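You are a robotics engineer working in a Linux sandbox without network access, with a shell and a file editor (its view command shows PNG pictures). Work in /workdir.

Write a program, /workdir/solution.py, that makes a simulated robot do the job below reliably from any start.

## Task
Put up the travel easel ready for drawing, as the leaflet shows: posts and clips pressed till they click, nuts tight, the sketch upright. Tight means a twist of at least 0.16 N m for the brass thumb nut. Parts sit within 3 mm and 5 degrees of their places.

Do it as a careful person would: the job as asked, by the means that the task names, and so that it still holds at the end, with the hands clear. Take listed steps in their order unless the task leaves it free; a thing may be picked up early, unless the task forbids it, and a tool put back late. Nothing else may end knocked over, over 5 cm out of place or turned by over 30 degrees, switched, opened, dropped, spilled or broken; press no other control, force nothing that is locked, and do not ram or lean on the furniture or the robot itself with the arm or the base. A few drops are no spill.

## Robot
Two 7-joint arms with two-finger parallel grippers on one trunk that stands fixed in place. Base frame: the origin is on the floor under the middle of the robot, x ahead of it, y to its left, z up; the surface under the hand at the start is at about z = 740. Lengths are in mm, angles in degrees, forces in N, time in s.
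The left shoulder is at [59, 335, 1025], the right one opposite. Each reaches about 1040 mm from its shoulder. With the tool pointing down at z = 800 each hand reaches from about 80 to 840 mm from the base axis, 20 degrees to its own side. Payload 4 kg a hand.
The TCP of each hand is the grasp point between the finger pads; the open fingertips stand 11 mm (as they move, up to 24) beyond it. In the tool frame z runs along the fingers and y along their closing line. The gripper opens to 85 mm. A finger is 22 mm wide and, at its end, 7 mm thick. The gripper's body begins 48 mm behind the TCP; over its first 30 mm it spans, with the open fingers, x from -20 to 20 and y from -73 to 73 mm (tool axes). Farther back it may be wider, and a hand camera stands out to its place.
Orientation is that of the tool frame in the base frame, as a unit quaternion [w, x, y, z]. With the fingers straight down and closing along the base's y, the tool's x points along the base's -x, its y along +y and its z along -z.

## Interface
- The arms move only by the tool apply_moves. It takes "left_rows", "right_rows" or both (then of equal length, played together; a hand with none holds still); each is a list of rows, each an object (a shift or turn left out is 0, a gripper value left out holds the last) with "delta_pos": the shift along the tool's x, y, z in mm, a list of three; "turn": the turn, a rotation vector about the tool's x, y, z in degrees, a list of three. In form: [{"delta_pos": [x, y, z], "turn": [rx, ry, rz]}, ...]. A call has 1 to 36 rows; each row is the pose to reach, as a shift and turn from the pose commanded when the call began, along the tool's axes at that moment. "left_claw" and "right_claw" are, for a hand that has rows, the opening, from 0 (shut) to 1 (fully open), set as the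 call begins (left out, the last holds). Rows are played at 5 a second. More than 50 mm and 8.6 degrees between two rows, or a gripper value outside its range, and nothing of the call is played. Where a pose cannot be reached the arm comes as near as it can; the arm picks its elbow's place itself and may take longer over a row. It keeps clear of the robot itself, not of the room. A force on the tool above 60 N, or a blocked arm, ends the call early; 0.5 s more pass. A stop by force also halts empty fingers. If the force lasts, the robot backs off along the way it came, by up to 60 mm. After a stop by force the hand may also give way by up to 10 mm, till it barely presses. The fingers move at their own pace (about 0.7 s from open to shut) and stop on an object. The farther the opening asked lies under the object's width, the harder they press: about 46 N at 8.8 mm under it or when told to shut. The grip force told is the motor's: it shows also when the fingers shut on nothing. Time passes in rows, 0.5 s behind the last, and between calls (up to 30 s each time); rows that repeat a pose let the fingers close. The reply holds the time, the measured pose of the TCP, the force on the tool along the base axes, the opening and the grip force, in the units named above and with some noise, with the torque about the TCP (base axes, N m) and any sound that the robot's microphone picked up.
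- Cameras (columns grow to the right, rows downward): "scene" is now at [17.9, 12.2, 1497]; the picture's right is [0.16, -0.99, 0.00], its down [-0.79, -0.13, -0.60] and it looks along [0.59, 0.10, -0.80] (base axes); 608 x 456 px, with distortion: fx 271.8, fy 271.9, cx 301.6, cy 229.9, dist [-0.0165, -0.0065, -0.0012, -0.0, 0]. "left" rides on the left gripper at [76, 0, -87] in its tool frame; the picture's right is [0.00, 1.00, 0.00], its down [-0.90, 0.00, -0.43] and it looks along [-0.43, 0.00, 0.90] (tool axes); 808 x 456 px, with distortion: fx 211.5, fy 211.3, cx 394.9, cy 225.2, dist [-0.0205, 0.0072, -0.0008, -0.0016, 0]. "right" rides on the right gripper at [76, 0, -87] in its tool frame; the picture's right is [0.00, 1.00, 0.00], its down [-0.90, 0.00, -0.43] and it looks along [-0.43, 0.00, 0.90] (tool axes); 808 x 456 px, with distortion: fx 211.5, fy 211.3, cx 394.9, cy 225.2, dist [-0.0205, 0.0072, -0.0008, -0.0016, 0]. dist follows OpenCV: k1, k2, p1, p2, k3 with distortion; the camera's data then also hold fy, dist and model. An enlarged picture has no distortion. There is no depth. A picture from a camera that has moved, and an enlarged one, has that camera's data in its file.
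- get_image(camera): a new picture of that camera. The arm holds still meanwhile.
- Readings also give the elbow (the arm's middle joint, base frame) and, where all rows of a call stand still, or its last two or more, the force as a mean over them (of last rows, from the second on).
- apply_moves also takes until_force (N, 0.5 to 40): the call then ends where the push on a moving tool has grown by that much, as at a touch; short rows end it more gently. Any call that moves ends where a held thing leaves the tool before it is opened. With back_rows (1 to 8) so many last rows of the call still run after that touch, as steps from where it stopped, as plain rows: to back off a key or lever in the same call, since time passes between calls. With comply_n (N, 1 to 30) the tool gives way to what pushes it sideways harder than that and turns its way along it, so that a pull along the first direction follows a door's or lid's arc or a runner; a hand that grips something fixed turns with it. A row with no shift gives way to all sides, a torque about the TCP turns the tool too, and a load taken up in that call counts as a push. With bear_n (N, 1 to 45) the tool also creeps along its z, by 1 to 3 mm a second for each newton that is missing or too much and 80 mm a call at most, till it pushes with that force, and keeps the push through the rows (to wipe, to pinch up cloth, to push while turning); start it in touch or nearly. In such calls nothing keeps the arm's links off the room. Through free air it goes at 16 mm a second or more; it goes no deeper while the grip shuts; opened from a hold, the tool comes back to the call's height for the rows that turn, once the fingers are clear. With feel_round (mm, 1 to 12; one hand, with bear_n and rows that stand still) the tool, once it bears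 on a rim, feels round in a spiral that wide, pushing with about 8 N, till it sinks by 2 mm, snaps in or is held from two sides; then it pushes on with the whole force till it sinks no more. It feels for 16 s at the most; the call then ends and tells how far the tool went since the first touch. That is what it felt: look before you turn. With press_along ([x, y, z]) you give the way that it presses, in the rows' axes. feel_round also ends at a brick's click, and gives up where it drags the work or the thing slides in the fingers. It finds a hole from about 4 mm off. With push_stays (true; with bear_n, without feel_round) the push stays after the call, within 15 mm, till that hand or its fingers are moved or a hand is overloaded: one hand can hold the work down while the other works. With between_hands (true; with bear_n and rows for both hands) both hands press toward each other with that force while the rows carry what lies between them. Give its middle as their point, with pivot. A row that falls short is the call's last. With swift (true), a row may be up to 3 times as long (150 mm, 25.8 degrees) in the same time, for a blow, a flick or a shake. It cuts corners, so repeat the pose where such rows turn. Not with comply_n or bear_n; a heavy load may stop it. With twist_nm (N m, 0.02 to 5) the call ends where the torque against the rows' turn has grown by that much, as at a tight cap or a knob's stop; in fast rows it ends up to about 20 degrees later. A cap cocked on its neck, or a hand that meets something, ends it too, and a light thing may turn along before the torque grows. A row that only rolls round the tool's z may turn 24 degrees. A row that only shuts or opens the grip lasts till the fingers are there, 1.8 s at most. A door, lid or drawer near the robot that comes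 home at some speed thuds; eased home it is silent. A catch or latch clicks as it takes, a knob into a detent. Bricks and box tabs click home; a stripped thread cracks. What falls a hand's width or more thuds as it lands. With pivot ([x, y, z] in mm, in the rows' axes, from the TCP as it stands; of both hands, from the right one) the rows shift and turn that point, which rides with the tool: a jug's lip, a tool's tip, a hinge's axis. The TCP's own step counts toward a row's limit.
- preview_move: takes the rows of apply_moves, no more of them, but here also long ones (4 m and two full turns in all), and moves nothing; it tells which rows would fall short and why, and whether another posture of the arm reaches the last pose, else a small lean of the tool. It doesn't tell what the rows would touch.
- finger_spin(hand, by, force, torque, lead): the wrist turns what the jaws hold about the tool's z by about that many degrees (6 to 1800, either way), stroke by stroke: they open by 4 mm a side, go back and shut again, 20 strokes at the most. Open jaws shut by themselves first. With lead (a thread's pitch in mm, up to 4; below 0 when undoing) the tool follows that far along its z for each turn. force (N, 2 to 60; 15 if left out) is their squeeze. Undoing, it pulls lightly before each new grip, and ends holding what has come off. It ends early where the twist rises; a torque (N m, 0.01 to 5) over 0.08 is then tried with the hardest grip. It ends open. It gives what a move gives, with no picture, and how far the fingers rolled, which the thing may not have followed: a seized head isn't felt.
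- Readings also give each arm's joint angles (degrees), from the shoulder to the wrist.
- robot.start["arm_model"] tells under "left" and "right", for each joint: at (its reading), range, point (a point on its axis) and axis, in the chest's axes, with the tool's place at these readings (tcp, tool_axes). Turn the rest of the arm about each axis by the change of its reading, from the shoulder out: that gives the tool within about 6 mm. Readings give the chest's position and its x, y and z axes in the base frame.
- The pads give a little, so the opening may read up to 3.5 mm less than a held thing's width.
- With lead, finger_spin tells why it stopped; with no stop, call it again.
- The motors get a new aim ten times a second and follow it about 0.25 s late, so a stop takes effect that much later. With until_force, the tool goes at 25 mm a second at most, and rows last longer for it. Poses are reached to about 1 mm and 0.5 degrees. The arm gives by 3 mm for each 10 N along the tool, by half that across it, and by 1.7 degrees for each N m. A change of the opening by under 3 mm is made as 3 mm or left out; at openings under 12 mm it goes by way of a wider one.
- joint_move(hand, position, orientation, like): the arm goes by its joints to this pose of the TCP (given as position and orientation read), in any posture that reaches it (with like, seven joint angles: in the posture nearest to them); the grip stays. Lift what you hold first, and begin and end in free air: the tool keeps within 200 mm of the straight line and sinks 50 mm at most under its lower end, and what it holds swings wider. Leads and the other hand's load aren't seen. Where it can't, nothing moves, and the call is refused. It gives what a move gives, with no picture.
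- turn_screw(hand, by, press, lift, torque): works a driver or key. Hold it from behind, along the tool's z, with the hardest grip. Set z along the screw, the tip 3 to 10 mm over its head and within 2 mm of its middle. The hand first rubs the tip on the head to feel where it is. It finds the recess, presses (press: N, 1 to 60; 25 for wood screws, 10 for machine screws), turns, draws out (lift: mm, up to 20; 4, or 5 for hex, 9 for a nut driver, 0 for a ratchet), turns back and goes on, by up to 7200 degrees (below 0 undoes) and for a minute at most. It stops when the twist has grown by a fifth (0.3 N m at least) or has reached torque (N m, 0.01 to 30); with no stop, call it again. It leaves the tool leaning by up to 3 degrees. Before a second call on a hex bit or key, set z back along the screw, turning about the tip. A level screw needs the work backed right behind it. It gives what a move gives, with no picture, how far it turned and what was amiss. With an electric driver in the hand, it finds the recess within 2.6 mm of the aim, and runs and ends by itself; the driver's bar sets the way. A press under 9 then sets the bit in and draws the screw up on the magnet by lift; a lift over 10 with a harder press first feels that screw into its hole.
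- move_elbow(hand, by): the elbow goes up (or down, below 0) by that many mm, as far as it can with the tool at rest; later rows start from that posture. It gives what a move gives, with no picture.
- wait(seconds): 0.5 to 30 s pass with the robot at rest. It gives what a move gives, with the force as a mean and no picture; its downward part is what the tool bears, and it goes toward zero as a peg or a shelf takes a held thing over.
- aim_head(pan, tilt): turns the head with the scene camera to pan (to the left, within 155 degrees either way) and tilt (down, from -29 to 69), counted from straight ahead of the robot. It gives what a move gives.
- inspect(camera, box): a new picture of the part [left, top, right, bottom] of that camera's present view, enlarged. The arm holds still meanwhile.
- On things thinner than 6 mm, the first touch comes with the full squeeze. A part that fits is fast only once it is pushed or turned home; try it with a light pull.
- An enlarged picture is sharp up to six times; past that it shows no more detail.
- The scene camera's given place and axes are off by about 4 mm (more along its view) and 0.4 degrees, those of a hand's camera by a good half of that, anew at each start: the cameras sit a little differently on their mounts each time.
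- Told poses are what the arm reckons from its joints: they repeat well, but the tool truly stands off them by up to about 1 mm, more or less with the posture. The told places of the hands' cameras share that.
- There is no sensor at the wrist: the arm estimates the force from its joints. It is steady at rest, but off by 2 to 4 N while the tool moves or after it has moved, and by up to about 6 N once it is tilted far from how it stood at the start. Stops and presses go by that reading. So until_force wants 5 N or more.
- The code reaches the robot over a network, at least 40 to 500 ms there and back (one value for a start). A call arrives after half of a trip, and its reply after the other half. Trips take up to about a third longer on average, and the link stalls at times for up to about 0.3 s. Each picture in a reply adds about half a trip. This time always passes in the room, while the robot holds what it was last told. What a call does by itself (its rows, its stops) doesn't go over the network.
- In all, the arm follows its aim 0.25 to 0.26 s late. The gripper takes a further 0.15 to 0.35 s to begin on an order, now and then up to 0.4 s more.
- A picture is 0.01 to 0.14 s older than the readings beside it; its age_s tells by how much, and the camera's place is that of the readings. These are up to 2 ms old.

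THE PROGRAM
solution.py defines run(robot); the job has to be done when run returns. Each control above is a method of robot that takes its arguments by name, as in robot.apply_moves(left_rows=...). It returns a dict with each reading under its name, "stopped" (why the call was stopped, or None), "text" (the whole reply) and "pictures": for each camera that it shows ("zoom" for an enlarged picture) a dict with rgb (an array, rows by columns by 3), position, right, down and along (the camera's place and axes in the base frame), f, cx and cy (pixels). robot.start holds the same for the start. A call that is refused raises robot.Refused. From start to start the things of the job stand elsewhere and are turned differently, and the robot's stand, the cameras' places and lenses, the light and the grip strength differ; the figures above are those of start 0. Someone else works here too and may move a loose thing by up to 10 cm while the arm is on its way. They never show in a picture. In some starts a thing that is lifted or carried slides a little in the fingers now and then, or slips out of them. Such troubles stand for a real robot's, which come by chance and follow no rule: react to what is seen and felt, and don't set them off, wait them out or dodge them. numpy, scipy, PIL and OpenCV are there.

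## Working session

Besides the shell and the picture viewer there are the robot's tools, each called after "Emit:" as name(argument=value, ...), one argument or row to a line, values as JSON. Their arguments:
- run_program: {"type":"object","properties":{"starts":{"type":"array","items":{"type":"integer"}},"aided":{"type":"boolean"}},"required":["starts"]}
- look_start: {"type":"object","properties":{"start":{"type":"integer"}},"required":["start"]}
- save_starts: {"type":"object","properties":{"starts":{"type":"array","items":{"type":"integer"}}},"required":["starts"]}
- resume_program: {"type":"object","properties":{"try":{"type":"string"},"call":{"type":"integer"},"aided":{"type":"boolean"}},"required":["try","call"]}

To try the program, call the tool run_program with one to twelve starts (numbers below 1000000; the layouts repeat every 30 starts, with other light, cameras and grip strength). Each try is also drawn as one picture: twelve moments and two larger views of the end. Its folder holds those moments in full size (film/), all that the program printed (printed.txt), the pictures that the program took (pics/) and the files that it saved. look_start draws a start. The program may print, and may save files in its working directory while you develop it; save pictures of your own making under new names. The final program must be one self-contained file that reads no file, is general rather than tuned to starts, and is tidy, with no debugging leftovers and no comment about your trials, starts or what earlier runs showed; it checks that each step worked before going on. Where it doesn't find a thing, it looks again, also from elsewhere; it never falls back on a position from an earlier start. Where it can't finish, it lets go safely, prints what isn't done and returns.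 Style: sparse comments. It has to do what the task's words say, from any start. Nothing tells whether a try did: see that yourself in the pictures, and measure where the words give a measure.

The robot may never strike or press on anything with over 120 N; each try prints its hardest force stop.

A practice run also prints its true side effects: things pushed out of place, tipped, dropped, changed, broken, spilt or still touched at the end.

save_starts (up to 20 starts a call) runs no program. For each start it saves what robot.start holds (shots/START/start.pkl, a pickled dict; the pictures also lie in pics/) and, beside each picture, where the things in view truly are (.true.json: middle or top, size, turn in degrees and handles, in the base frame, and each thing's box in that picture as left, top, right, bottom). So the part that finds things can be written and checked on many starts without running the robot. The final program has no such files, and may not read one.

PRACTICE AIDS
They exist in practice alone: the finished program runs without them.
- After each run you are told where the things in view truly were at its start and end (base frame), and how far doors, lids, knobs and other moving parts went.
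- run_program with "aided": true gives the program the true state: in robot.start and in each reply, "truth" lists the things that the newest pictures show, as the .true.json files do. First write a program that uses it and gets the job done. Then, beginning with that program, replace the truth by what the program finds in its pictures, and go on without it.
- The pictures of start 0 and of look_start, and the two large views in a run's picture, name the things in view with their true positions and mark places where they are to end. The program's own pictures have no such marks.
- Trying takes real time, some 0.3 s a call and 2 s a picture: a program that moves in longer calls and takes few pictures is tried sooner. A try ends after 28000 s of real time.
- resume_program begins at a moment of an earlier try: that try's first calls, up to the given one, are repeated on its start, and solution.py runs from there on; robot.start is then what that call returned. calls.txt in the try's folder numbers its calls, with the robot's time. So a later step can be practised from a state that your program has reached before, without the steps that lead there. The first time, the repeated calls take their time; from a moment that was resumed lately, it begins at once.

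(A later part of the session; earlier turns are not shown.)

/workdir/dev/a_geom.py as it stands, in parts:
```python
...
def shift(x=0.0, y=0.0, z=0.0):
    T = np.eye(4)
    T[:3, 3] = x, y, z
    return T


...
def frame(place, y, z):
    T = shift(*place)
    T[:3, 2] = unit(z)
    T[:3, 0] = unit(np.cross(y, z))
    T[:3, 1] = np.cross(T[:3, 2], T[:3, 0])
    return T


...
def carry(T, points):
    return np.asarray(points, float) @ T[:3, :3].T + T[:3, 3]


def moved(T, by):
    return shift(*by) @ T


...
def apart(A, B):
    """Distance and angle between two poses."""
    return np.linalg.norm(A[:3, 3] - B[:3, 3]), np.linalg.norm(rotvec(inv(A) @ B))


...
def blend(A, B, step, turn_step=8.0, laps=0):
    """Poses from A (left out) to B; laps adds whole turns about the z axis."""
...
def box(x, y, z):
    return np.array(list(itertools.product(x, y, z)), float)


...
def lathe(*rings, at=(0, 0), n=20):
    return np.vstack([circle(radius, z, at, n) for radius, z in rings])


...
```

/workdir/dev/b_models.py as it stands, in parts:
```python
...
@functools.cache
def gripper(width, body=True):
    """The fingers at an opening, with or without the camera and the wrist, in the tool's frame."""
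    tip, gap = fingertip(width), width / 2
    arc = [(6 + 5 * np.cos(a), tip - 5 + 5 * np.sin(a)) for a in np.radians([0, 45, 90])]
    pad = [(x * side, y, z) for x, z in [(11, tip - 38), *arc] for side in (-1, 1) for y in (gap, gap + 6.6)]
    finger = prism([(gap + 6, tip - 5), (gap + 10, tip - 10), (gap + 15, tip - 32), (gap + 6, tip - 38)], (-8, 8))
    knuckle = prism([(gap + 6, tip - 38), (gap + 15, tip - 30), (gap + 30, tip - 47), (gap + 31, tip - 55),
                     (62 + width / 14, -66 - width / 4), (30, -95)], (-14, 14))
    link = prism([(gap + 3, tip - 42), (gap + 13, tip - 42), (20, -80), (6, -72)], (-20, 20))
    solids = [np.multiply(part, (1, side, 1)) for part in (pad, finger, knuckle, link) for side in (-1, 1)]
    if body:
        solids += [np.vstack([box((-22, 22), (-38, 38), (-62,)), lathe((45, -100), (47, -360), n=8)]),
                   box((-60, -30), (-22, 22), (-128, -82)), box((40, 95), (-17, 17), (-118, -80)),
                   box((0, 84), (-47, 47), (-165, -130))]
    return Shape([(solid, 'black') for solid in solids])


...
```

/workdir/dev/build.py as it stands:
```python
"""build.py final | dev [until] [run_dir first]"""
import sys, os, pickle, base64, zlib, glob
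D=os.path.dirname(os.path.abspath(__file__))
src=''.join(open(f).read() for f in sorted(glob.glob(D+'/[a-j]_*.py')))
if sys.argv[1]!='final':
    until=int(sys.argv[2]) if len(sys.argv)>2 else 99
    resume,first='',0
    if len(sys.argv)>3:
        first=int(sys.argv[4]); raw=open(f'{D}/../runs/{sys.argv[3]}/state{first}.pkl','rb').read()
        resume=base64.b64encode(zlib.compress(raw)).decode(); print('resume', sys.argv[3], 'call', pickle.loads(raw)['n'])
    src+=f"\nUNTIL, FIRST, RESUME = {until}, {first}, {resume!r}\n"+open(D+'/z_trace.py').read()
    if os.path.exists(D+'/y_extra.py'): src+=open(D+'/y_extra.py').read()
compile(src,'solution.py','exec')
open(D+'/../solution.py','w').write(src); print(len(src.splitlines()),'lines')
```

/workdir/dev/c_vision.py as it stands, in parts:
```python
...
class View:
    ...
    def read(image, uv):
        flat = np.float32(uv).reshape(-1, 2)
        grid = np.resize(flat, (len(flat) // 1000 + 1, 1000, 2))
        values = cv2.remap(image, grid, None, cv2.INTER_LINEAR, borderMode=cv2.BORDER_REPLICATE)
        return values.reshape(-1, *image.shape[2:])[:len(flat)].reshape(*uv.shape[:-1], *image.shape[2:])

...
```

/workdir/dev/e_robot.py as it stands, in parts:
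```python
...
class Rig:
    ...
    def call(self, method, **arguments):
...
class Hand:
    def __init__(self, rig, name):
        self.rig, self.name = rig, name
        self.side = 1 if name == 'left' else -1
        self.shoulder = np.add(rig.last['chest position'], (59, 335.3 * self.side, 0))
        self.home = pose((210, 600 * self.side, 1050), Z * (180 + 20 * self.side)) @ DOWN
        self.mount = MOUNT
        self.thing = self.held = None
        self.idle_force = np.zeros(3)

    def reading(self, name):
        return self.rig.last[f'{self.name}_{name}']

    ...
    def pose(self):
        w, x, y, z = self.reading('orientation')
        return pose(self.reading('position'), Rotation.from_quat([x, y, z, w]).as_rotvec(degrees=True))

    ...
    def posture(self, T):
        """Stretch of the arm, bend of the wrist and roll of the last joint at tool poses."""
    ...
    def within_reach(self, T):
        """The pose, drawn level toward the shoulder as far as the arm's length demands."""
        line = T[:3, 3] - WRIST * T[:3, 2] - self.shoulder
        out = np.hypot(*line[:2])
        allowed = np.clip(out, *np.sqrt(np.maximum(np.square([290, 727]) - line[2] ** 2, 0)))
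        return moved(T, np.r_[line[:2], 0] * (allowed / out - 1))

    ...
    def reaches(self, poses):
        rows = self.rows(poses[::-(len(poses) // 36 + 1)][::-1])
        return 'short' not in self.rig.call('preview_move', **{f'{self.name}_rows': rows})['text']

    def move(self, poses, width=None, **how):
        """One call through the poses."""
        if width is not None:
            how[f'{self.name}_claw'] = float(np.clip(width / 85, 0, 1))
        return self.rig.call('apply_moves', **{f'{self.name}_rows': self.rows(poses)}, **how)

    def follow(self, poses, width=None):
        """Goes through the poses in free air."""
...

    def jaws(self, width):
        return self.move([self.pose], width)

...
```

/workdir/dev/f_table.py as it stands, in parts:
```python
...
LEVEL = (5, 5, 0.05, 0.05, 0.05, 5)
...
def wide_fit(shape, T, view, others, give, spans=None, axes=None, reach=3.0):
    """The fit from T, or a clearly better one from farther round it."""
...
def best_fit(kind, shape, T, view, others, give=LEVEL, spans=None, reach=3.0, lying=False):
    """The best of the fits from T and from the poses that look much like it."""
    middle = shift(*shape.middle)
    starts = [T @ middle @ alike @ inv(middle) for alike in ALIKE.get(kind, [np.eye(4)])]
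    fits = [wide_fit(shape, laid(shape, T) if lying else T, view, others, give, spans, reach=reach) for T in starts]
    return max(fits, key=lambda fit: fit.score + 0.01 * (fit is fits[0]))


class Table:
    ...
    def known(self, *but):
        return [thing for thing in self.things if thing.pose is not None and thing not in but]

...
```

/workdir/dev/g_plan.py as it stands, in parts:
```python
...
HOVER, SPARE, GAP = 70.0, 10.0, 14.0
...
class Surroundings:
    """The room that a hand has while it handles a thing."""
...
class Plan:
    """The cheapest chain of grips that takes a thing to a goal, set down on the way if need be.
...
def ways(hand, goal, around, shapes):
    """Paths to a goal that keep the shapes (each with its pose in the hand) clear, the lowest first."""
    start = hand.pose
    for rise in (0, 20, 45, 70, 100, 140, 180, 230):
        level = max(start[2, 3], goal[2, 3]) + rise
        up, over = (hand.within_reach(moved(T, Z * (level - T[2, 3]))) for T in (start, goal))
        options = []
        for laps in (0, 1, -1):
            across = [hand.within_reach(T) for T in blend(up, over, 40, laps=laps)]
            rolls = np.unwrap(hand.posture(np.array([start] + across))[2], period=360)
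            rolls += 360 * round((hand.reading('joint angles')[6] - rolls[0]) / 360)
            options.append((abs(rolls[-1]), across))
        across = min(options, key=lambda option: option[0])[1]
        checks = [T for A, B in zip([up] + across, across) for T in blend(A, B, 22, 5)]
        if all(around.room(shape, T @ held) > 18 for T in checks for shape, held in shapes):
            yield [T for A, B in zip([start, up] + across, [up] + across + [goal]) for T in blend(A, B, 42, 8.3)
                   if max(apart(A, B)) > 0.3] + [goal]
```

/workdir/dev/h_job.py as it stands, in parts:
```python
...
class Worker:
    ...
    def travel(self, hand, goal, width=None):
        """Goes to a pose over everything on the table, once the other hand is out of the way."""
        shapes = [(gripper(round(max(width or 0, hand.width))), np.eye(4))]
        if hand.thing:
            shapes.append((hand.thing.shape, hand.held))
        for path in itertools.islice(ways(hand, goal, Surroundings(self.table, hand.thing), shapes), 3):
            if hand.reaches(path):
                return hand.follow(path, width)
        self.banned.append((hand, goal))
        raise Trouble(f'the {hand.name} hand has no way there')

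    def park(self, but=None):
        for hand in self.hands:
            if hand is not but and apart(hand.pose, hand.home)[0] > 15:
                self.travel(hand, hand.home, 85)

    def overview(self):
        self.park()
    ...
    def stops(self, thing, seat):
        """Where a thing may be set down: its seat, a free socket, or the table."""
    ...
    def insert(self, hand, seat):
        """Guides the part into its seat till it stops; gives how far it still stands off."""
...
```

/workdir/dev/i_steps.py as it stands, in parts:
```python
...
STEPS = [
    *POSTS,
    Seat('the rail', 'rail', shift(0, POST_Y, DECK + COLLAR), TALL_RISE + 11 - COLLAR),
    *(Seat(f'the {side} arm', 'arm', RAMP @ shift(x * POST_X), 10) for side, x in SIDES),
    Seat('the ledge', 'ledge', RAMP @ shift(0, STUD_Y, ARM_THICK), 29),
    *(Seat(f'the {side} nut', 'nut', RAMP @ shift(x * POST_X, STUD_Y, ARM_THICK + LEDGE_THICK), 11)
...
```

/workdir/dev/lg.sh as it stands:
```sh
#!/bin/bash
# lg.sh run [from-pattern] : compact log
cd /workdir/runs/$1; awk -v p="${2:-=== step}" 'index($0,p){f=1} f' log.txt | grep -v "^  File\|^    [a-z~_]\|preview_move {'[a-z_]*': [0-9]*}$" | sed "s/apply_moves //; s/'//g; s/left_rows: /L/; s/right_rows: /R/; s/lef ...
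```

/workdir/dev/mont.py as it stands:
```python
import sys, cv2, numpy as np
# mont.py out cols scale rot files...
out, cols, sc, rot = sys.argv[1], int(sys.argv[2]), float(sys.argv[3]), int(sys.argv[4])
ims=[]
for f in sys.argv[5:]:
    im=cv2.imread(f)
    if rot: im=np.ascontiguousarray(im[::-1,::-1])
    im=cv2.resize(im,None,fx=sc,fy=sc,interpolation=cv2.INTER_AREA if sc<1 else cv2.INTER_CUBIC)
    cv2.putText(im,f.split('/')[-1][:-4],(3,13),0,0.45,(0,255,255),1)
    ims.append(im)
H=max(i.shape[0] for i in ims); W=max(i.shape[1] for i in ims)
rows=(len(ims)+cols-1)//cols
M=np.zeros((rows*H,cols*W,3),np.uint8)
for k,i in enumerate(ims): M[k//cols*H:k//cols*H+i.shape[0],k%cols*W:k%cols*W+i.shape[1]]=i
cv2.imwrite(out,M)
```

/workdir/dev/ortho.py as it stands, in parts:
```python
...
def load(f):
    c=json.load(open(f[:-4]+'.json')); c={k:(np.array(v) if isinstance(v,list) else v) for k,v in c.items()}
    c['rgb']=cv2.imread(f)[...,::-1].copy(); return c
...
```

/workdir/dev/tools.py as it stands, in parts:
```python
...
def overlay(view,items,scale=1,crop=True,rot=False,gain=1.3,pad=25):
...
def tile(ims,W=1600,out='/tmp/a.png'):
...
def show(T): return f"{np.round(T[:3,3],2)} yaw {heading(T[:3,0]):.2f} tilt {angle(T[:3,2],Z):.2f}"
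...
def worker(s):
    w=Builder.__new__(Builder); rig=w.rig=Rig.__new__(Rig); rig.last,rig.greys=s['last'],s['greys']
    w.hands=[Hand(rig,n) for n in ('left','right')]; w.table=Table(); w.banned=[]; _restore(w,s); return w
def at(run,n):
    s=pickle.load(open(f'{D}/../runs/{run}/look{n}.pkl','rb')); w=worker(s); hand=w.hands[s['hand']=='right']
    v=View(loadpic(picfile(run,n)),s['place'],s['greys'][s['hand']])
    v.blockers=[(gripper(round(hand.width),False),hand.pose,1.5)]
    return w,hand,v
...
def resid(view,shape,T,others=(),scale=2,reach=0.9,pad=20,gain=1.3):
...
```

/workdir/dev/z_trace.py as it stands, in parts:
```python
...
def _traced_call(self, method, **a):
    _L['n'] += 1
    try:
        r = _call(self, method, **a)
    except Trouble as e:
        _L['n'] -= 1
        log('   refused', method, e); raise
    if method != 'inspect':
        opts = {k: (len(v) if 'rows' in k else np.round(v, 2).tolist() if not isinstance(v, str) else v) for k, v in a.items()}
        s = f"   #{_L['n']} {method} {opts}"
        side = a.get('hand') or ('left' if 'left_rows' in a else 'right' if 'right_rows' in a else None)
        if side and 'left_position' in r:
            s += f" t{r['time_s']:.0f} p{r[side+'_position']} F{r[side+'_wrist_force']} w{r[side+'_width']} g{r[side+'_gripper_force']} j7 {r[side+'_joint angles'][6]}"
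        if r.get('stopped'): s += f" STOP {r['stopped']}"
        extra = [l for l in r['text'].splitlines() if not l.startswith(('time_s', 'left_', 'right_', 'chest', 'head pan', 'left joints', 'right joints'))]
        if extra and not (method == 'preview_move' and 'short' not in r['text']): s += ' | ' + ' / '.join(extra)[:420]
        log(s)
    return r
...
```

```bash
cd /workdir/dev; cat > /tmp/t.py <<'E'
import sys; sys.path.insert(0,'/workdir/dev')
from tools import *
s=pickle.load(open('/workdir/runs/015_start1/state_end.pkl','rb')); w=worker(s)
for h in w.hands: print(h.reading('joint angles'),h.reading('elbow'),h.posture(h.pose))
seat=STEPS[4]; th=[t for t in w.table.known() if t.kind=='rail'][0]
p=Plan(w.hands,w.table,th,w.stops(th,seat),[]); _,stop,hi,g=p.legs[0]; h=w.hands[hi]
goal=th.pose@p.grips.poses[g]@shift(z=-HOVER); print(goal)
path=next(ways(h,goal,Surroundings(w.table),[(gripper(85),np.eye(4))]))
for T in path: print(T[:3,3],np.round(h.posture(T)))
E
python3 /tmp/t.py; grep -n "joint\|elbow" ../runs/009_start1/printed.txt
```

```text
[33.6, -13.4, 82.0, 106.5, 13.8, 75.9, 24.7] [-10.1, 388.9, 1436.0] (array(452.81), np.float64(74.14341299219197), np.float64(39.81152060183248))
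[-173.6, -31.5, -73.8, 103.4, -30.0, 86.9, 84.3] [282.8, -295.0, 1380.1] (array(453.32), np.float64(74.2128665194898), np.float64(40.082907347749725))
[[  0.97   0.    -0.26 651.81]
 [  0.    -1.    -0.   321.89]
 [ -0.26   0.    -0.97 833.75]
 [  0.     0.     0.     1.  ]]
[ 242.53  578.36 1050.1 ] [455.  75.  33.]
[ 274.76  557.03 1050.1 ] [462.  76.  27.]
[ 307.    535.69 1050.1 ] [473.  77.  21.]
[ 339.23  514.36 1050.1 ] [487.  79.  16.]
[ 371.46  493.02 1050.1 ] [504.  80.  12.]
[ 403.69  471.69 1050.1 ] [525.  83.   8.]
[ 435.93  450.35 1050.1 ] [548.  85.   6.]
[ 468.16  429.02 1050.1 ] [574.  88.   4.]
[ 500.39  407.68 1050.1 ] [601.  92.   2.]
[ 532.62  386.35 1050.1 ] [631.  97.   1.]
[ 564.85  365.01 1050.1 ] [662. 102.  -0.]
[ 597.09  343.67 1050.1 ] [694. 109.  -1.]
[ 629.32  322.34 1050.1 ] [727. 122.  -1.]
[ 633.07  322.26 1014.04] [715. 113.  -1.]
[636.82 322.19 977.98] [705. 107.  -1.]
[640.57 322.12 941.93] [696. 101.  -1.]
[644.32 322.04 905.87] [690.  97.  -1.]
[648.06 321.97 869.81] [685.  92.  -1.]
[651.81 321.89 833.75] [682.  88.  -1.]
[651.81 321.89 833.75] [682.  88.  -1.]
```

```bash
cd /workdir/dev; python3 - <<'E'
s=open('g_plan.py').read()
s=s.replace("""    for rise in (0, 20, 45, 70, 100, 140, 180, 230):
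        level = max(start[2, 3], goal[2, 3]) + rise
        up, over = (hand.within_reach(moved(T, Z * (level - T[2, 3]))) for T in (start, goal))
""","""    for level in np.arange(min(start[2, 3], goal[2, 3]), 1200, 22):
        up, over = (hand.within_reach(moved(T, Z * max(level - T[2, 3], 0))) for T in (start, goal))
""")
open('g_plan.py','w').write(s)
s=open('e_robot.py').read()
s=s.replace("pose((210, 600 * self.side, 1050), Z * (180 + 20 * self.side))","pose((290, 680 * self.side, 1010), Z * (180 + 30 * self.side))")
s=s.replace("""    def jaws(self, width):""","""    def raise_elbow(self):
        if abs(self.reading('joint angles')[2]) > 25:
            self.rig.call('move_elbow', hand=self.name, by=250)

    def jaws(self, width):""")
open('e_robot.py','w').write(s)
s=open('h_job.py').read()
s=s.replace("""                return hand.follow(path, width)
""","""                return hand.follow(path, width)
            hand.raise_elbow()
""").replace("shapes), 3):","shapes), 4):")
s=s.replace("""                self.travel(hand, hand.home, 85)
""","""                self.travel(hand, hand.home, 85)
                hand.raise_elbow()
""")
open('h_job.py','w').write(s)
s=open('z_trace.py').read()
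s=s.replace("""j7 {r[side+'_joint angles'][6]}\"""","""j{[round(x) for x in r[side+'_joint angles']]}\".replace(', ', ',')""")
open('z_trace.py','w').write(s)
E
python3 build.py dev 10 015_start1 4
```

```text
resume 015_start1 call 110
1648 lines
```

Emit:
resume_program(
  try="015_start1",
  call=110,
)

```text
start 1: the program ran to its end; ended at 241 s after 8 calls; force stops 0; side effects: none; picture: runs/016_start1/film.png
truly, at the start (base frame, mm): travel easel base middle [650.0, 108.0, 751.0], turned -83.0 degrees; easel cross rail middle [629.0, 322.0, 746.0], turned 0.0 degrees; sloping easel arm middle [654.0, -96.0, 762.0], turned -91.0 degrees; sloping easel arm middle [615.0, -354.0, 762.0], turned -157.0 degrees; easel ledge middle [714.0, 399.0, 752.0], turned -5.0 degrees; notched plywood board middle [597.0, 537.0, 824.0], turned -8.0 degrees; spiral drawing pad middle [588.0, 483.0, 820.0], turned -8.0 degrees; green drafting pencil middle [495.0, 162.0, 756.0], turned -104.0 degrees; blue gum eraser middle [441.0, -288.0, 753.0], turned -151.0 degrees; sealed sepia bottle middle [448.0, -159.0, 776.0], turned -24.0 degrees; short easel post middle [428.0, -8.0, 750.0], turned -45.0 degrees; short easel post middle [503.0, -298.0, 750.0], turned -118.0 degrees; tall easel post middle [608.0, -179.0, 804.0], turned -14.0 degrees; tall easel post middle [654.0, -191.0, 804.0], turned -104.0 degrees; brass thumb nut middle [497.0, -69.0, 746.0], turned -153.0 degrees; brass thumb nut middle [426.0, -85.0, 746.0], turned -165.0 degrees
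truly, at the end (base frame, mm): travel easel base middle [650.0, 107.0, 751.0], turned -83.0 degrees; easel cross rail middle [629.0, 322.0, 746.0], turned 0.0 degrees; sloping easel arm middle [654.0, -96.0, 762.0], turned -91.0 degrees; sloping easel arm middle [615.0, -354.0, 762.0], turned -157.0 degrees; easel ledge middle [714.0, 399.0, 752.0], turned -5.0 degrees; notched plywood board middle [597.0, 537.0, 824.0], turned -8.0 degrees; spiral drawing pad middle [588.0, 483.0, 820.0], turned -8.0 degrees; green drafting pencil middle [495.0, 162.0, 756.0], turned -104.0 degrees; blue gum eraser middle [441.0, -288.0, 753.0], turned -151.0 degrees; sealed sepia bottle middle [448.0, -159.0, 776.0], turned -24.0 degrees; short easel post middle [564.0, 249.0, 774.0], turned -82.0 degrees; short easel post middle [592.0, 20.0, 774.0], turned -83.0 degrees; tall easel post middle [699.0, 265.0, 806.0], turned -83.0 degrees; tall easel post middle [727.0, 37.0, 806.0], turned -83.0 degrees; brass thumb nut middle [497.0, -69.0, 746.0], turned -153.0 degrees; brass thumb nut middle [426.0, -85.0, 746.0], turned -165.0 degrees
~~~~^^^^^^
  File "solution.py", line 1634, in _traced_put
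    return _put(self, seat, *a, **k)
  File "solution.py", line 1584, in g
    r = f(self, *a, **k)
  File "solution.py", line 1480, in put
    hand, seat = self.bring(seat)
                 ~~~~~~~~~~^^^^^^
  File "solution.py", line 1328, in bring
    if not self.take(hand, chosen, plan.grips.poses[grip], plan.grips.widths[grip]):
           ~~~~~~~~~^^^^^^^^^^^^^^^^^^^^^^^^^^^^^^^^^^^^^^^^^^^^^^^^^^^^^^^^^^^^^^^
  File "solution.py", line 1584, in g
    r = f(self, *a, **k)
  File "solution.py", line 1343, in take
    self.park(but=hand)
    ~~~~~~~~~^^^^^^^^^^
  File "solution.py", line 1248, in park
    self.travel(hand, hand.home, 85)
    ~~~~~~~~~~~^^^^^^^^^^^^^^^^^^^^^
  File "solution.py", line 1243, in travel
    raise Trouble(f'the {hand.name} hand has no way there')
<run_path>.Trouble: the right hand has no way there

on easel: 4, calls 118, real 47 s
```

```bash
cd /workdir/runs/016_start1; ../../dev/lg.sh 016_start1 "=== step" 420 | head -14; cat > /tmp/t.py <<'E'
import sys; sys.path.insert(0,'/workdir/dev')
from tools import *
s=pickle.load(open('/workdir/runs/016_start1/state4.pkl','rb')); w=worker(s)
h=w.hands[1]; print(h.reading('joint angles'),h.reading('elbow'),h.posture(h.pose))
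path=next(ways(h,h.home,Surroundings(w.table),[(gripper(85),np.eye(4))]))
for T in path: print(T[:3,3],T[:3,2],np.round(h.posture(T)))
E
python3 /tmp/t.py
```

```text
=== step 4 the rail call 110 real 42
> put the rail
   plan rail at [628. 322. 740.] cost 0.4 0.1s [(0, 2, L, 15, 0.2, 0.2)]
> take left rail  
   #111 preview_move {R20} | right hand would fall short: row 16, 17, 18, 19, 20 (row 16: joint 1 at its end (1 is at the shoulder); short by 17.0 mm and 3.0 degrees; another posture of the arm reaches the last pose)
   #112 move_elbow {hand: right, by: 250} t236 p[599.8,-43.0,840.4] F[0.6,-2.2,0.2] w29.6 g0.0 j[-172,-54,-174,79,-56,66,126] | right hand out of reach, approached as far as the arm can: row 1
   #113 preview_move {R21} | right hand would fall short: row 17, 18, 19, 20, 21 (row 17: joint 1 at its end (1 is at the shoulder); short by 18.0 mm and 3.0 degrees; another posture of the arm reaches the last pose)
   #114 move_elbow {hand: right, by: 250} t238 p[599.8,-42.9,840.1] F[0.6,-2.2,0.1] w29.6 g0.0 j[-172,-54,-174,79,-56,66,126] | right hand out of reach, approached as far as the arm can: row 1
   #115 preview_move {R21} | right hand would fall short: row 17, 18, 19, 20, 21 (row 17: joint 1 at its end (1 is at the shoulder); short by 10.0 mm and 2.0 degrees; another posture of the arm reaches the last pose)
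   #116 move_elbow {hand: right, by: 250} t239 p[599.8,-42.9,840.2] F[0.6,-2.3,0.2] w29.6 g0.0 j[-172,-54,-174,79,-56,66,126] | right hand out of reach, approached as far as the arm can: row 1
   #117 preview_move {R21} | right hand would fall short: row 17, 18, 19, 20, 21 (row 17: joint 1 at its end (1 is at the shoulder); short by 9.0 mm and 2.0 degrees; another posture of the arm reaches the last pose)
   #118 move_elbow {hand: right, by: 250} t241 p[599.8,-42.9,840.1] F[0.6,-2.3,0.1] w29.6 g0.0 j[-172,-54,-174,79,-56,66,126] | right hand out of reach, approached as far as the arm can: row 1
! take: the right hand has no way there
     fits 
[-148.9, -65.5, -124.7, 77.4, -89.4, 96.0, 134.1] [382.1, -118.0, 1194.0] (array(575.22), np.float64(61.57800883775647), np.float64(122.85587227774217))
[583.4  -76.72 848.95] [-0.09  0.67 -0.73] [557.  61. 117.]
[ 567.1  -110.23  857.89] [-0.08  0.64 -0.76] [539.  61. 111.]
[ 550.8  -143.75  866.84] [-0.08  0.61 -0.79] [524.  60. 105.]
[ 534.5  -177.26  875.79] [-0.08  0.58 -0.81] [510.  61.  99.]
[ 518.2  -210.78  884.74] [-0.07  0.54 -0.84] [498.  61.  92.]
[ 501.9  -244.29  893.68] [-0.07  0.51 -0.86] [487.  61.  86.]
[ 485.6  -277.81  902.63] [-0.06  0.47 -0.88] [479.  62.  80.]
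[ 469.3  -311.33  911.58] [-0.06  0.44 -0.9 ] [472.  63.  74.]
[ 453.   -344.84  920.53] [-0.05  0.4  -0.92] [467.  64.  68.]
[ 436.7  -378.36  929.47] [-0.05  0.36 -0.93] [464.  65.  63.]
[ 420.4  -411.87  938.42] [-0.04  0.32 -0.95] [463.  66.  58.]
[ 404.1  -445.39  947.37] [-0.04  0.28 -0.96] [463.  67.  53.]
[ 387.8  -478.91  956.32] [-0.03  0.24 -0.97] [465.  68.  48.]
[ 371.5  -512.42  965.26] [-0.03  0.2  -0.98] [469.  69.  44.]
[ 355.2  -545.94  974.21] [-0.02  0.16 -0.99] [474.  69.  40.]
[ 338.9  -579.45  983.16] [-0.02  0.12 -0.99] [481.  70.  37.]
[ 322.6  -612.97  992.11] [-0.01  0.08 -1.  ] [489.  70.  33.]
[ 306.3  -646.48 1001.05] [-0.01  0.04 -1.  ] [498.  70.  30.]
[ 290. -680. 1010.] [ 0. -0. -1.] [509.  70.  26.]
[ 290. -680. 1010.] [-0.  0. -1.] [509.  70.  26.]
```

```bash
cd /workdir/dev; python3 - <<'E'
s=open('e_robot.py').read()
s=s.replace("""    def jaws(self, width):""","""    def untangle(self):
        \"\"\"Rises clear of the table and goes home by the joints, into the usual posture.\"\"\"
        self.move(blend(self.pose, self.within_reach(moved(self.pose, Z * max(1020 - self.pose[2, 3], 1))), 30))
        if self.pose[2, 3] > 960:
            x, y, z, w = Rotation.from_matrix(self.home[:3, :3]).as_quat()
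            self.rig.call('joint_move', hand=self.name, position=self.home[:3, 3].tolist(),
                          orientation=[w, x, y, z], like=[-56, 18, 0, 92, 0, 70, 26])

    def jaws(self, width):""")
open('e_robot.py','w').write(s)
s=open('h_job.py').read()
s=s.replace("""        for path in itertools.islice(ways(hand, goal, Surroundings(self.table, hand.thing), shapes), 4):
            if hand.reaches(path):
                return hand.follow(path, width)
            hand.raise_elbow()
""","""        around = Surroundings(self.table, hand.thing)
        for remedy in (hand.raise_elbow, hand.untangle, None):
            for path in itertools.islice(ways(hand, goal, around, shapes), 0, 5, 2):
                if hand.reaches(path):
                    return hand.follow(path, width)
            if remedy:
                remedy()
""")
open('h_job.py','w').write(s)
E
python3 build.py dev 10
```

```text
1659 lines
```

Emit:
run_program(
  starts=[1],
)

```text
start 1: the program ran to its end; ended at 329 s after 161 calls; force stops 0; side effects: ez ledge is still touched; picture: runs/017_start1/film.png
truly, at the start (base frame, mm): travel easel base middle [650.0, 108.0, 751.0], turned -83.0 degrees; easel cross rail middle [629.0, 322.0, 746.0], turned 0.0 degrees; sloping easel arm middle [654.0, -96.0, 762.0], turned -91.0 degrees; sloping easel arm middle [615.0, -354.0, 762.0], turned -157.0 degrees; easel ledge middle [714.0, 399.0, 752.0], turned -5.0 degrees; notched plywood board middle [597.0, 537.0, 824.0], turned -8.0 degrees; spiral drawing pad middle [588.0, 483.0, 820.0], turned -8.0 degrees; green drafting pencil middle [495.0, 162.0, 756.0], turned -104.0 degrees; blue gum eraser middle [441.0, -288.0, 753.0], turned -151.0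 degrees; sealed sepia bottle middle [448.0, -159.0, 776.0], turned -24.0 degrees; short easel post middle [428.0, -8.0, 750.0], turned -45.0 degrees; short easel post middle [503.0, -298.0, 750.0], turned -118.0 degrees; tall easel post middle [608.0, -179.0, 804.0], turned -14.0 degrees; tall easel post middle [654.0, -191.0, 804.0], turned -104.0 degrees; brass thumb nut middle [497.0, -69.0, 746.0], turned -153.0 degrees; brass thumb nut middle [426.0, -85.0, 746.0], turned -165.0 degrees
truly, at the end (base frame, mm): travel easel base middle [650.0, 106.0, 751.0], turned -83.0 degrees; easel cross rail middle [713.0, 150.0, 798.0], turned 97.0 degrees; sloping easel arm middle [652.0, 27.0, 845.0], turned -83.0 degrees; sloping easel arm middle [626.0, 256.0, 845.0], turned -83.0 degrees; easel ledge middle [555.0, 134.0, 859.0], turned -84.0 degrees; notched plywood board middle [597.0, 537.0, 824.0], turned -8.0 degrees; spiral drawing pad middle [588.0, 483.0, 820.0], turned -8.0 degrees; green drafting pencil middle [495.0, 162.0, 756.0], turned -104.0 degrees; blue gum eraser middle [441.0, -288.0, 753.0], turned -151.0 degrees; sealed sepia bottle middle [448.0, -159.0, 776.0], turned -24.0 degrees; short easel post middle [592.0, 20.0, 774.0], turned -84.0 degrees; short easel post middle [565.0, 248.0, 774.0], turned -84.0 degrees; tall easel post middle [700.0, 264.0, 806.0], turned -83.0 degrees; tall easel post middle [727.0, 35.0, 806.0], turned -83.0 degrees; brass thumb nut middle [497.0, -69.0, 746.0], turned -153.0 degrees; brass thumb nut middle [426.0, -85.0, 746.0], turned -165.0 degrees
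_traced_put
    return _put(self, seat, *a, **k)
  File "solution.py", line 1595, in g
    r = f(self, *a, **k)
  File "solution.py", line 1493, in put
    getattr(self, f'fit_{kind}', self.fit_plain)(hand, seat)
    ~~~~~~~~~~~~~~~~~~~~~~~~~~~~~~~~~~~~~~~~~~~~^^^^^^^^^^^^
  File "solution.py", line 1479, in fit_plain
    left = self.insert(hand, seat)
  File "solution.py", line 1595, in g
    r = f(self, *a, **k)
  File "solution.py", line 1424, in insert
    tool, out = self.offer(hand, seat)
                ~~~~~~~~~~^^^^^^^^^^^^
  File "solution.py", line 1414, in offer
    self.measure_load(hand, view)
    ~~~~~~~~~~~~~~~~~^^^^^^^^^^^^
  File "solution.py", line 1595, in g
    r = f(self, *a, **k)
  File "solution.py", line 1389, in measure_load
    raise Trouble(f'the {thing.kind} is not in the hand as it was taken')
<run_path>.Trouble: the ledge is not in the hand as it was taken

on easel: 7, calls 161, real 290 s
```

```bash
cd /workdir/runs/017_start1; ../../dev/lg.sh 017_start1 "=== step 4" 210 | grep -v "claw: 1.0\|^> put\|^> measure\|^> let_go"; python3 ../../dev/mont.py /tmp/a.png 3 0.66 0 $(ls v*.jpg | tail -n 12)
```

```text
=== step 4 the rail call 97 real 183
   plan rail at [629. 320. 740.] cost 0.4 0.0s [(0, 2, L, 15, 0.2, 0.2)]
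> take left rail  
   #103 {L5, claw: 0.52} t215 p[642.7,322.7,796.8] F[0.8,0.0,1.9] w44.4 g0.0 j[5,63,12,50,-10,83,5]
   #104 {L13, until_force: 9} t219 p[633.7,322.1,766.2] F[1.6,-1.1,2.2] w44.4 g0.0 j[5,64,12,55,-10,78,5]
     feel left -0.0
   #105 {L1, claw: 0.0} t220 p[633.7,322.1,766.3] F[1.5,-1.2,2.1] w34.0 g36.7 j[5,64,12,55,-10,78,5]
   #106 {L5} t222 p[634.0,322.6,801.8] F[0.2,0.0,0.7] w34.0 g36.8 j[5,61,12,54,-10,81,5]
     fits 1.00/0.92
     took True [ 1.9 -0.1 26.7] r[-178.3    0.1   23.6]
> insert left the rail
   #108 {L20} t228 p[711.6,153.8,905.9] F[0.3,-0.2,-0.1] w34.0 g35.9 j[17,55,24,49,-35,78,-92]
     fits 0.99/0.95
     held [ 2.  -0.2 27.9] r[-178.3    0.1   23.4]
     fits 0.97/0.95
     easel [644.4 142.3 740. ] r[  0.    0.  -83.5]
   #110 {L2} t230 p[711.5,155.2,897.7] F[-0.5,-0.8,0.8] w34.0 g36.1 j[17,56,24,49,-36,78,-92]
   #111 {L27, until_force: 8} t236 p[711.8,155.2,818.3] F[1.7,0.6,1.8] w34.0 g36.0 j[17,60,23,56,-37,68,-88]
     feel left 0.9
   #112 {L1, claw: 0.52} t237 p[711.7,155.2,817.3] F[1.6,0.0,2.0] w44.4 g0.0 j[17,60,23,56,-37,68,-88]
   #113 {L6} t239 p[709.5,173.4,885.3] F[1.6,-1.4,0.4] w44.4 g0.2 j[16,55,23,53,-35,75,-89]
> check left rail the rail
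     fits 0.87/0.94 0.87/0.94 0.51/0.83 0.41/0.80
     easel [645.1 142.5 740. ] r[ -0.    0.  -83.6]
     fits 0.87/0.94 0.87/0.94 0.51/0.83 0.41/0.80 1.00/0.99
     check [ 0.5  0.3 -1.1 -0.1 -0.1  0.2] 1.0 0.99
=== step 5 the left arm call 114 real 211
   plan arm at [ 613. -351.  740.] cost 0.8 0.0s [(0, 1, R, 15, 0.2, 0.6)]
   plan arm at [652. -96. 740.] cost 0.8 0.0s [(0, 1, R, 15, 0.2, 0.6)]
> take right arm  
   #117 move_elbow {hand: left, by: 250} t247 p[291.1,680.2,1011.4] F[1.0,0.1,2.4] w85.2 g0.1 j[-36,18,28,93,-8,71,35] | left hand out of reach, approached as far as the arm can: row 1
   #121 {R5, claw: 0.35} t253 p[607.9,-338.5,798.0] F[0.0,0.7,0.0] w30.0 g0.0 j[7,45,0,90,21,42,-90]
   #122 {R13, until_force: 9} t256 p[611.2,-345.7,767.0] F[1.4,1.0,0.7] w30.0 g0.1 j[6,49,0,90,23,40,-91]
     feel left -0.3
   #123 {R1, claw: 0.0} t258 p[611.3,-345.7,767.2] F[1.4,1.0,0.7] w20.0 g36.7 j[6,49,0,90,23,40,-91]
   #124 {R5} t260 p[611.1,-345.4,802.2] F[0.7,-0.7,-0.3] w20.0 g36.7 j[6,45,-1,89,22,44,-89]
     fits 0.96/0.95 0.94/0.87
     took True [-1.8 -0.1 27.7] r[119.4 119.6  15.8]
> insert right the left arm
   #126 {R21} t265 p[607.9,253.6,865.5] F[-0.6,-0.6,-0.1] w20.0 g37.1 j[56,63,-7,49,49,52,-77]
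   #127 {R2} t266 p[605.4,254.0,868.3] F[1.0,-1.5,-1.1] w20.0 g36.8 j[56,62,-7,50,49,52,-77]
     fits 0.90/0.83 0.89/0.86 0.88/0.83 0.82/0.82
     held [-1.8 -0.1 28.1] r[119.4 119.6  15.8]
     fits 0.80/0.97 0.79/0.96 0.81/0.97 0.62/0.93
     easel [644.8 142.9 739.9] r[  0.    0.  -83.3]
   #129 {R2} t269 p[609.0,254.5,859.6] F[0.5,-2.3,-0.2] w20.0 g36.9 j[55,63,-7,50,49,51,-78]
   #130 {R12, until_force: 8} t272 p[615.5,255.0,846.1] F[-0.2,-4.1,4.1] w20.0 g36.9 j[55,64,-6,49,49,50,-78]
     feel left 1.4
   #131 {R1, claw: 0.35} t273 p[615.6,255.3,844.0] F[-1.1,-1.1,-0.1] w30.4 g0.1 j[55,65,-6,49,49,49,-78]
   #132 {R6} t275 p[571.0,250.1,898.5] F[0.2,-1.5,0.4] w30.4 g0.0 j[58,57,-6,56,49,52,-80]
> check right arm the left arm
     fits 0.93/0.97
     easel [645.1 143.2 739.9] r[  0.    0.  -83.4]
     fits 0.93/0.97 0.98/0.96
     check [ 0.4  0.1 -0.3 -0.6  0.  -0.1] 0.98 0.96
=== step 6 the right arm call 133 real 243
   plan arm at [652. -96. 740.] cost 0.2 0.0s [(0, 1, R, 0, 0.0, 0.2)]
> take right arm  
   #137 {R5, claw: 0.35} t282 p[650.8,-96.0,798.5] F[-0.5,-1.1,0.5] w30.4 g0.1 j[11,60,-26,59,25,65,-36]
   #138 {R13, until_force: 9} t286 p[649.5,-95.2,766.5] F[0.4,-1.3,-0.5] w30.4 g0.0 j[11,62,-25,60,25,62,-37]
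     feel left -0.0
   #139 {R1, claw: 0.0} t287 p[649.7,-95.0,766.5] F[1.0,-1.8,0.6] w20.0 g36.9 j[12,63,-25,60,25,62,-37]
   #140 {R5} t289 p[650.0,-95.6,801.6] F[1.7,0.1,-1.5] w20.0 g36.3 j[11,60,-25,59,24,66,-36]
     fits 0.91/0.93 0.93/0.87
     took True [ 0.3 -0.1 26.5] r[-127.4 -127.1   -0.1]
> insert right the right arm
   #142 {R10} t292 p[636.6,26.8,869.1] F[1.0,-0.7,0.2] w20.0 g36.8 j[28,47,-18,77,40,42,-58]
     fits 0.95/0.90
     held [ 0.4 -0.1 26.2] r[-127.2 -127.3   -0.2]
     fits 0.87/0.94 0.86/0.94 0.63/0.92 0.54/0.92
     easel [645.8 142.3 739.9] r[ -0.   -0.  -83.6]
   #144 {R2} t294 p[641.7,26.3,859.9] F[-0.8,-0.3,0.4] w20.0 g37.0 j[28,48,-17,77,40,41,-58]
   #145 {R12, until_force: 8} t298 p[647.8,26.5,847.0] F[-1.5,-2.0,5.0] w20.0 g36.9 j[28,50,-17,76,41,40,-58]
     feel left 1.6
   #146 {R1, claw: 0.35} t299 p[647.6,26.4,845.2] F[-0.3,-1.4,0.2] w30.4 g0.1 j[28,50,-16,76,41,40,-58]
   #147 {R6} t301 p[618.2,23.5,908.4] F[0.4,-2.0,0.1] w30.4 g0.0 j[28,42,-18,79,38,45,-57]
> check right arm the right arm
     fits 0.86/0.96 0.87/0.96 0.62/0.91 0.50/0.91
     easel [645.4 142.3 739.9] r[ -0.   -0.  -83.5]
     fits 0.86/0.96 0.87/0.96 0.62/0.91 0.50/0.91 1.00/0.94
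     check [ 0.  -0.3 -0.8 -0.5  0.1 -0. ] 1.0 0.94
=== step 7 the ledge call 148 real 268
   plan ledge at [714. 400. 740.] cost 0.8 0.1s [(0, 1, L, 0, 0.6, 0.2)]
> take left ledge  
   #155 {L5, claw: 0.61} t316 p[715.4,399.4,797.4] F[-0.6,-0.6,1.5] w52.4 g0.0 j[-2,61,11,52,-10,68,16]
   #156 {L13, until_force: 9} t320 p[714.9,399.2,764.0] F[0.5,0.4,1.6] w52.4 g0.1 j[-2,64,12,53,-12,64,17]
     feel left -0.4
   #157 {L1, claw: 0.0} t322 p[715.3,399.4,763.9] F[0.2,0.1,1.4] w42.0 g36.7 j[-2,64,12,53,-12,64,17]
   #158 {L5} t324 p[715.2,399.4,798.3] F[0.8,0.0,0.7] w42.0 g36.6 j[-2,61,12,52,-11,68,16]
     fits 0.60/0.99 0.60/0.99 0.80/0.99 0.48/0.96 0.53/0.99 0.53/0.99 0.74/1.00 0.46/0.98
     took True [-0.2 -0.9 23.9] r[179.8   0.    0.3]
> insert left the ledge
   #160 {L19} t329 p[549.3,131.8,869.0] F[0.7,-0.8,1.7] w42.0 g36.5 j[37,30,10,109,26,22,32]
! measure_load: the ledge is not in the hand as it was taken
     fits 0.41/0.79 0.38/0.84 0.39/0.87 0.34/0.85
! insert: the ledge is not in the hand as it was taken
! put: the ledge is not in the hand as it was taken
Traceback (most recent call last):
<run_path>.Trouble: the ledge is not in the hand as it was taken
```

View /tmp/a.png

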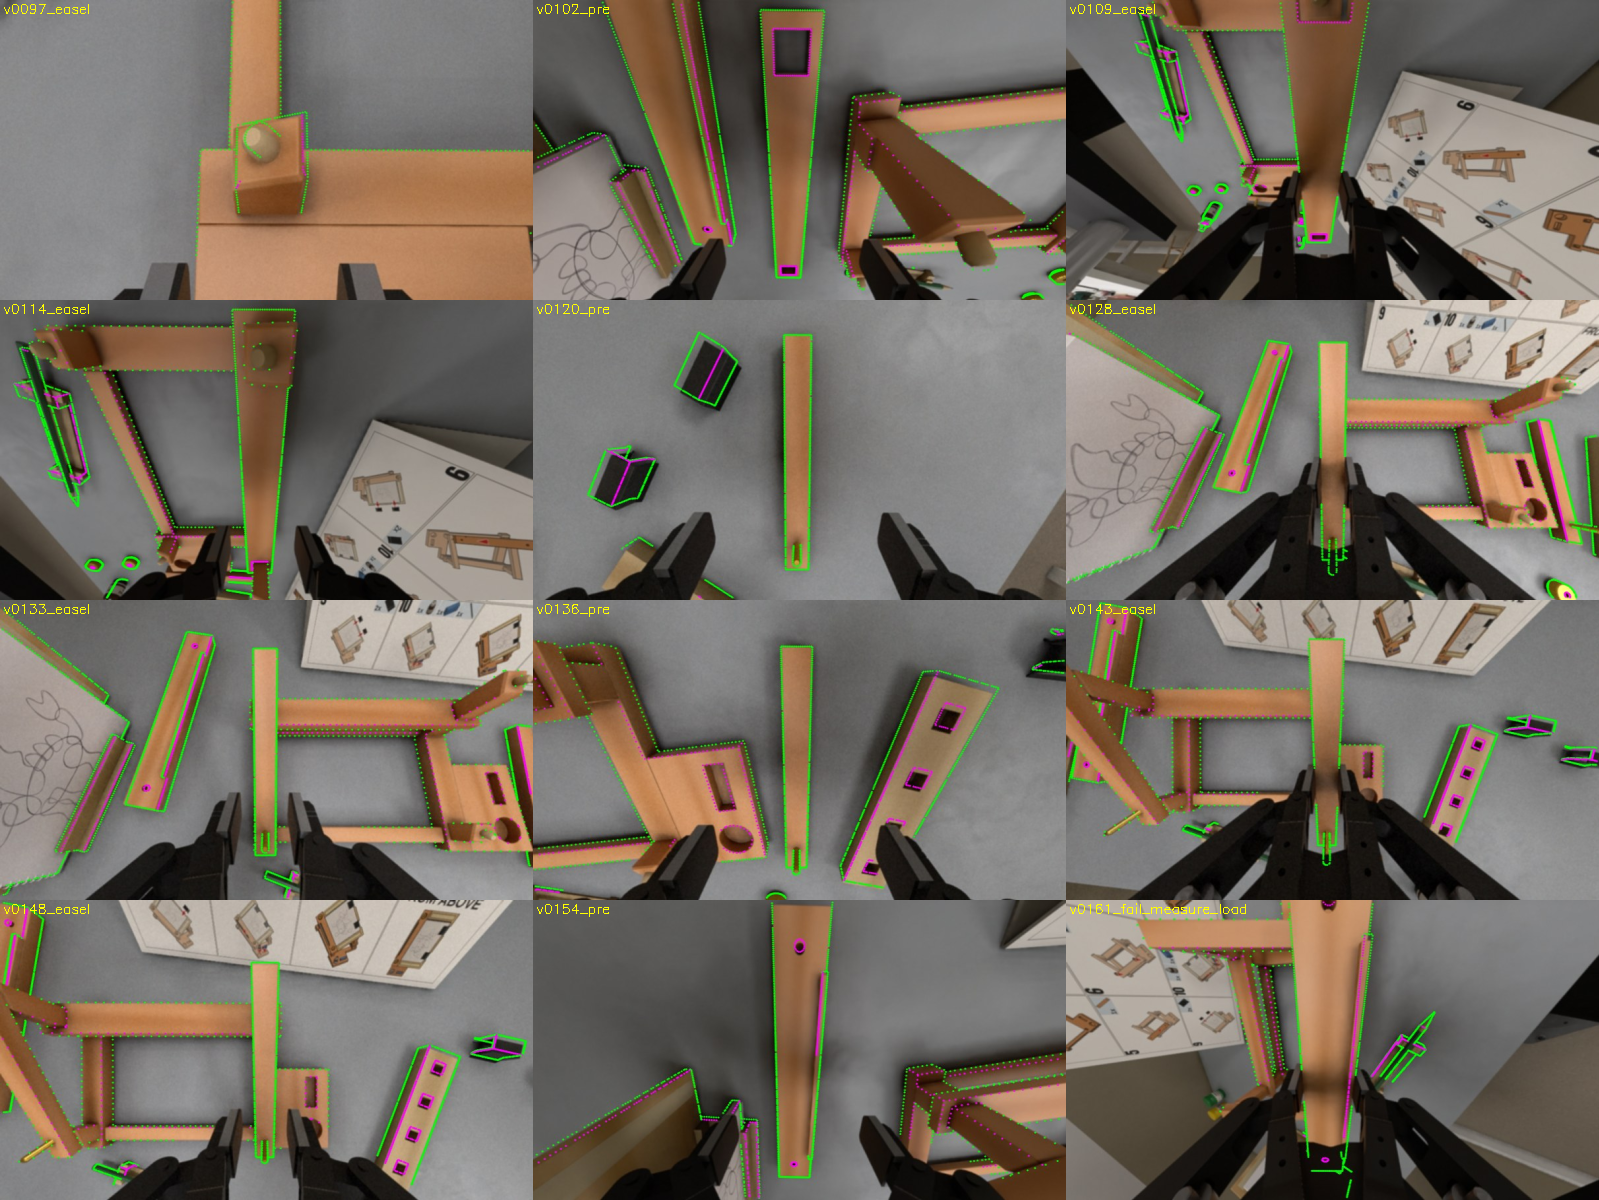

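```bash
cd /workdir/dev; python3 - <<'E'
s=open('b_models.py').read()
s=s.replace('''    if body:
        solids += [np.vstack([box((-22, 22), (-38, 38), (-62,)), lathe((45, -100), (47, -360), n=8)]),
                   box((-60, -30), (-22, 22), (-128, -82)), box((40, 95), (-17, 17), (-118, -80)),
                   box((0, 84), (-47, 47), (-165, -130))]
''','''    solids.append(np.vstack([box((-22, 22), (-38, 38), (-62,)), lathe((45, -100), (47, -360), n=8)]))
    if cameras:
        solids += [box((-60, -30), (-22, 22), (-128, -82)), box((40, 95), (-17, 17), (-118, -80)),
                   box((0, 84), (-47, 47), (-165, -130))]
''').replace('''def gripper(width, body=True):
    """The fingers at an opening, with or without the camera and the wrist, in the tool's frame."""''','''def gripper(width, cameras=True):
    """The gripper at an opening, with the wrist and what stands out from it, in the tool's frame."""''')
open('b_models.py','w').write(s)
E
cat > /tmp/t.py <<'E'
import sys; sys.path.insert(0,'/workdir/dev')
from tools import *
ims=[]
w,h,v=at('017_start1',154)
th=[t for t in w.table.known() if t.kind=='ledge'][0]
f=best_fit(th.kind,th.shape,th.pose,v,[],LEVEL,(16,16,0,0,0,10),3,True); print(f.support,show(f.pose),carry(f.pose,th.shape.middle),f.swell)
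ims.append(resid(v,th.shape,f.pose,[],2.4))
w,h,v=at('017_start1',161); T=h.pose@h.held
f=wide_fit(h.thing.shape,T,v,[],(1.2,.4,1.2,.4,.8,.4),None,h.pose); print(round(f.support,2),f.change,round(f.swell,2),apart(T,f.pose))
ims.append(resid(v,th.shape,f.pose,[],2.4,pad=80))
ims.append(overlay(v,[(gripper(42,False),h.pose)],1.0,crop=False,gain=3))
tile(ims)
E
python3 /tmp/t.py
```

```text
0.8030219377495847 [715.3  400.34 740.  ] yaw -4.85 tilt 0.00 [715.22 399.34 752.5 ] -0.08146725631197745
0.66 [-0.21 -0.19  1.34 -0.   -0.3   0.11] -0.04 (np.float64(1.3888364962199686), np.float64(0.31438813578413316))
```

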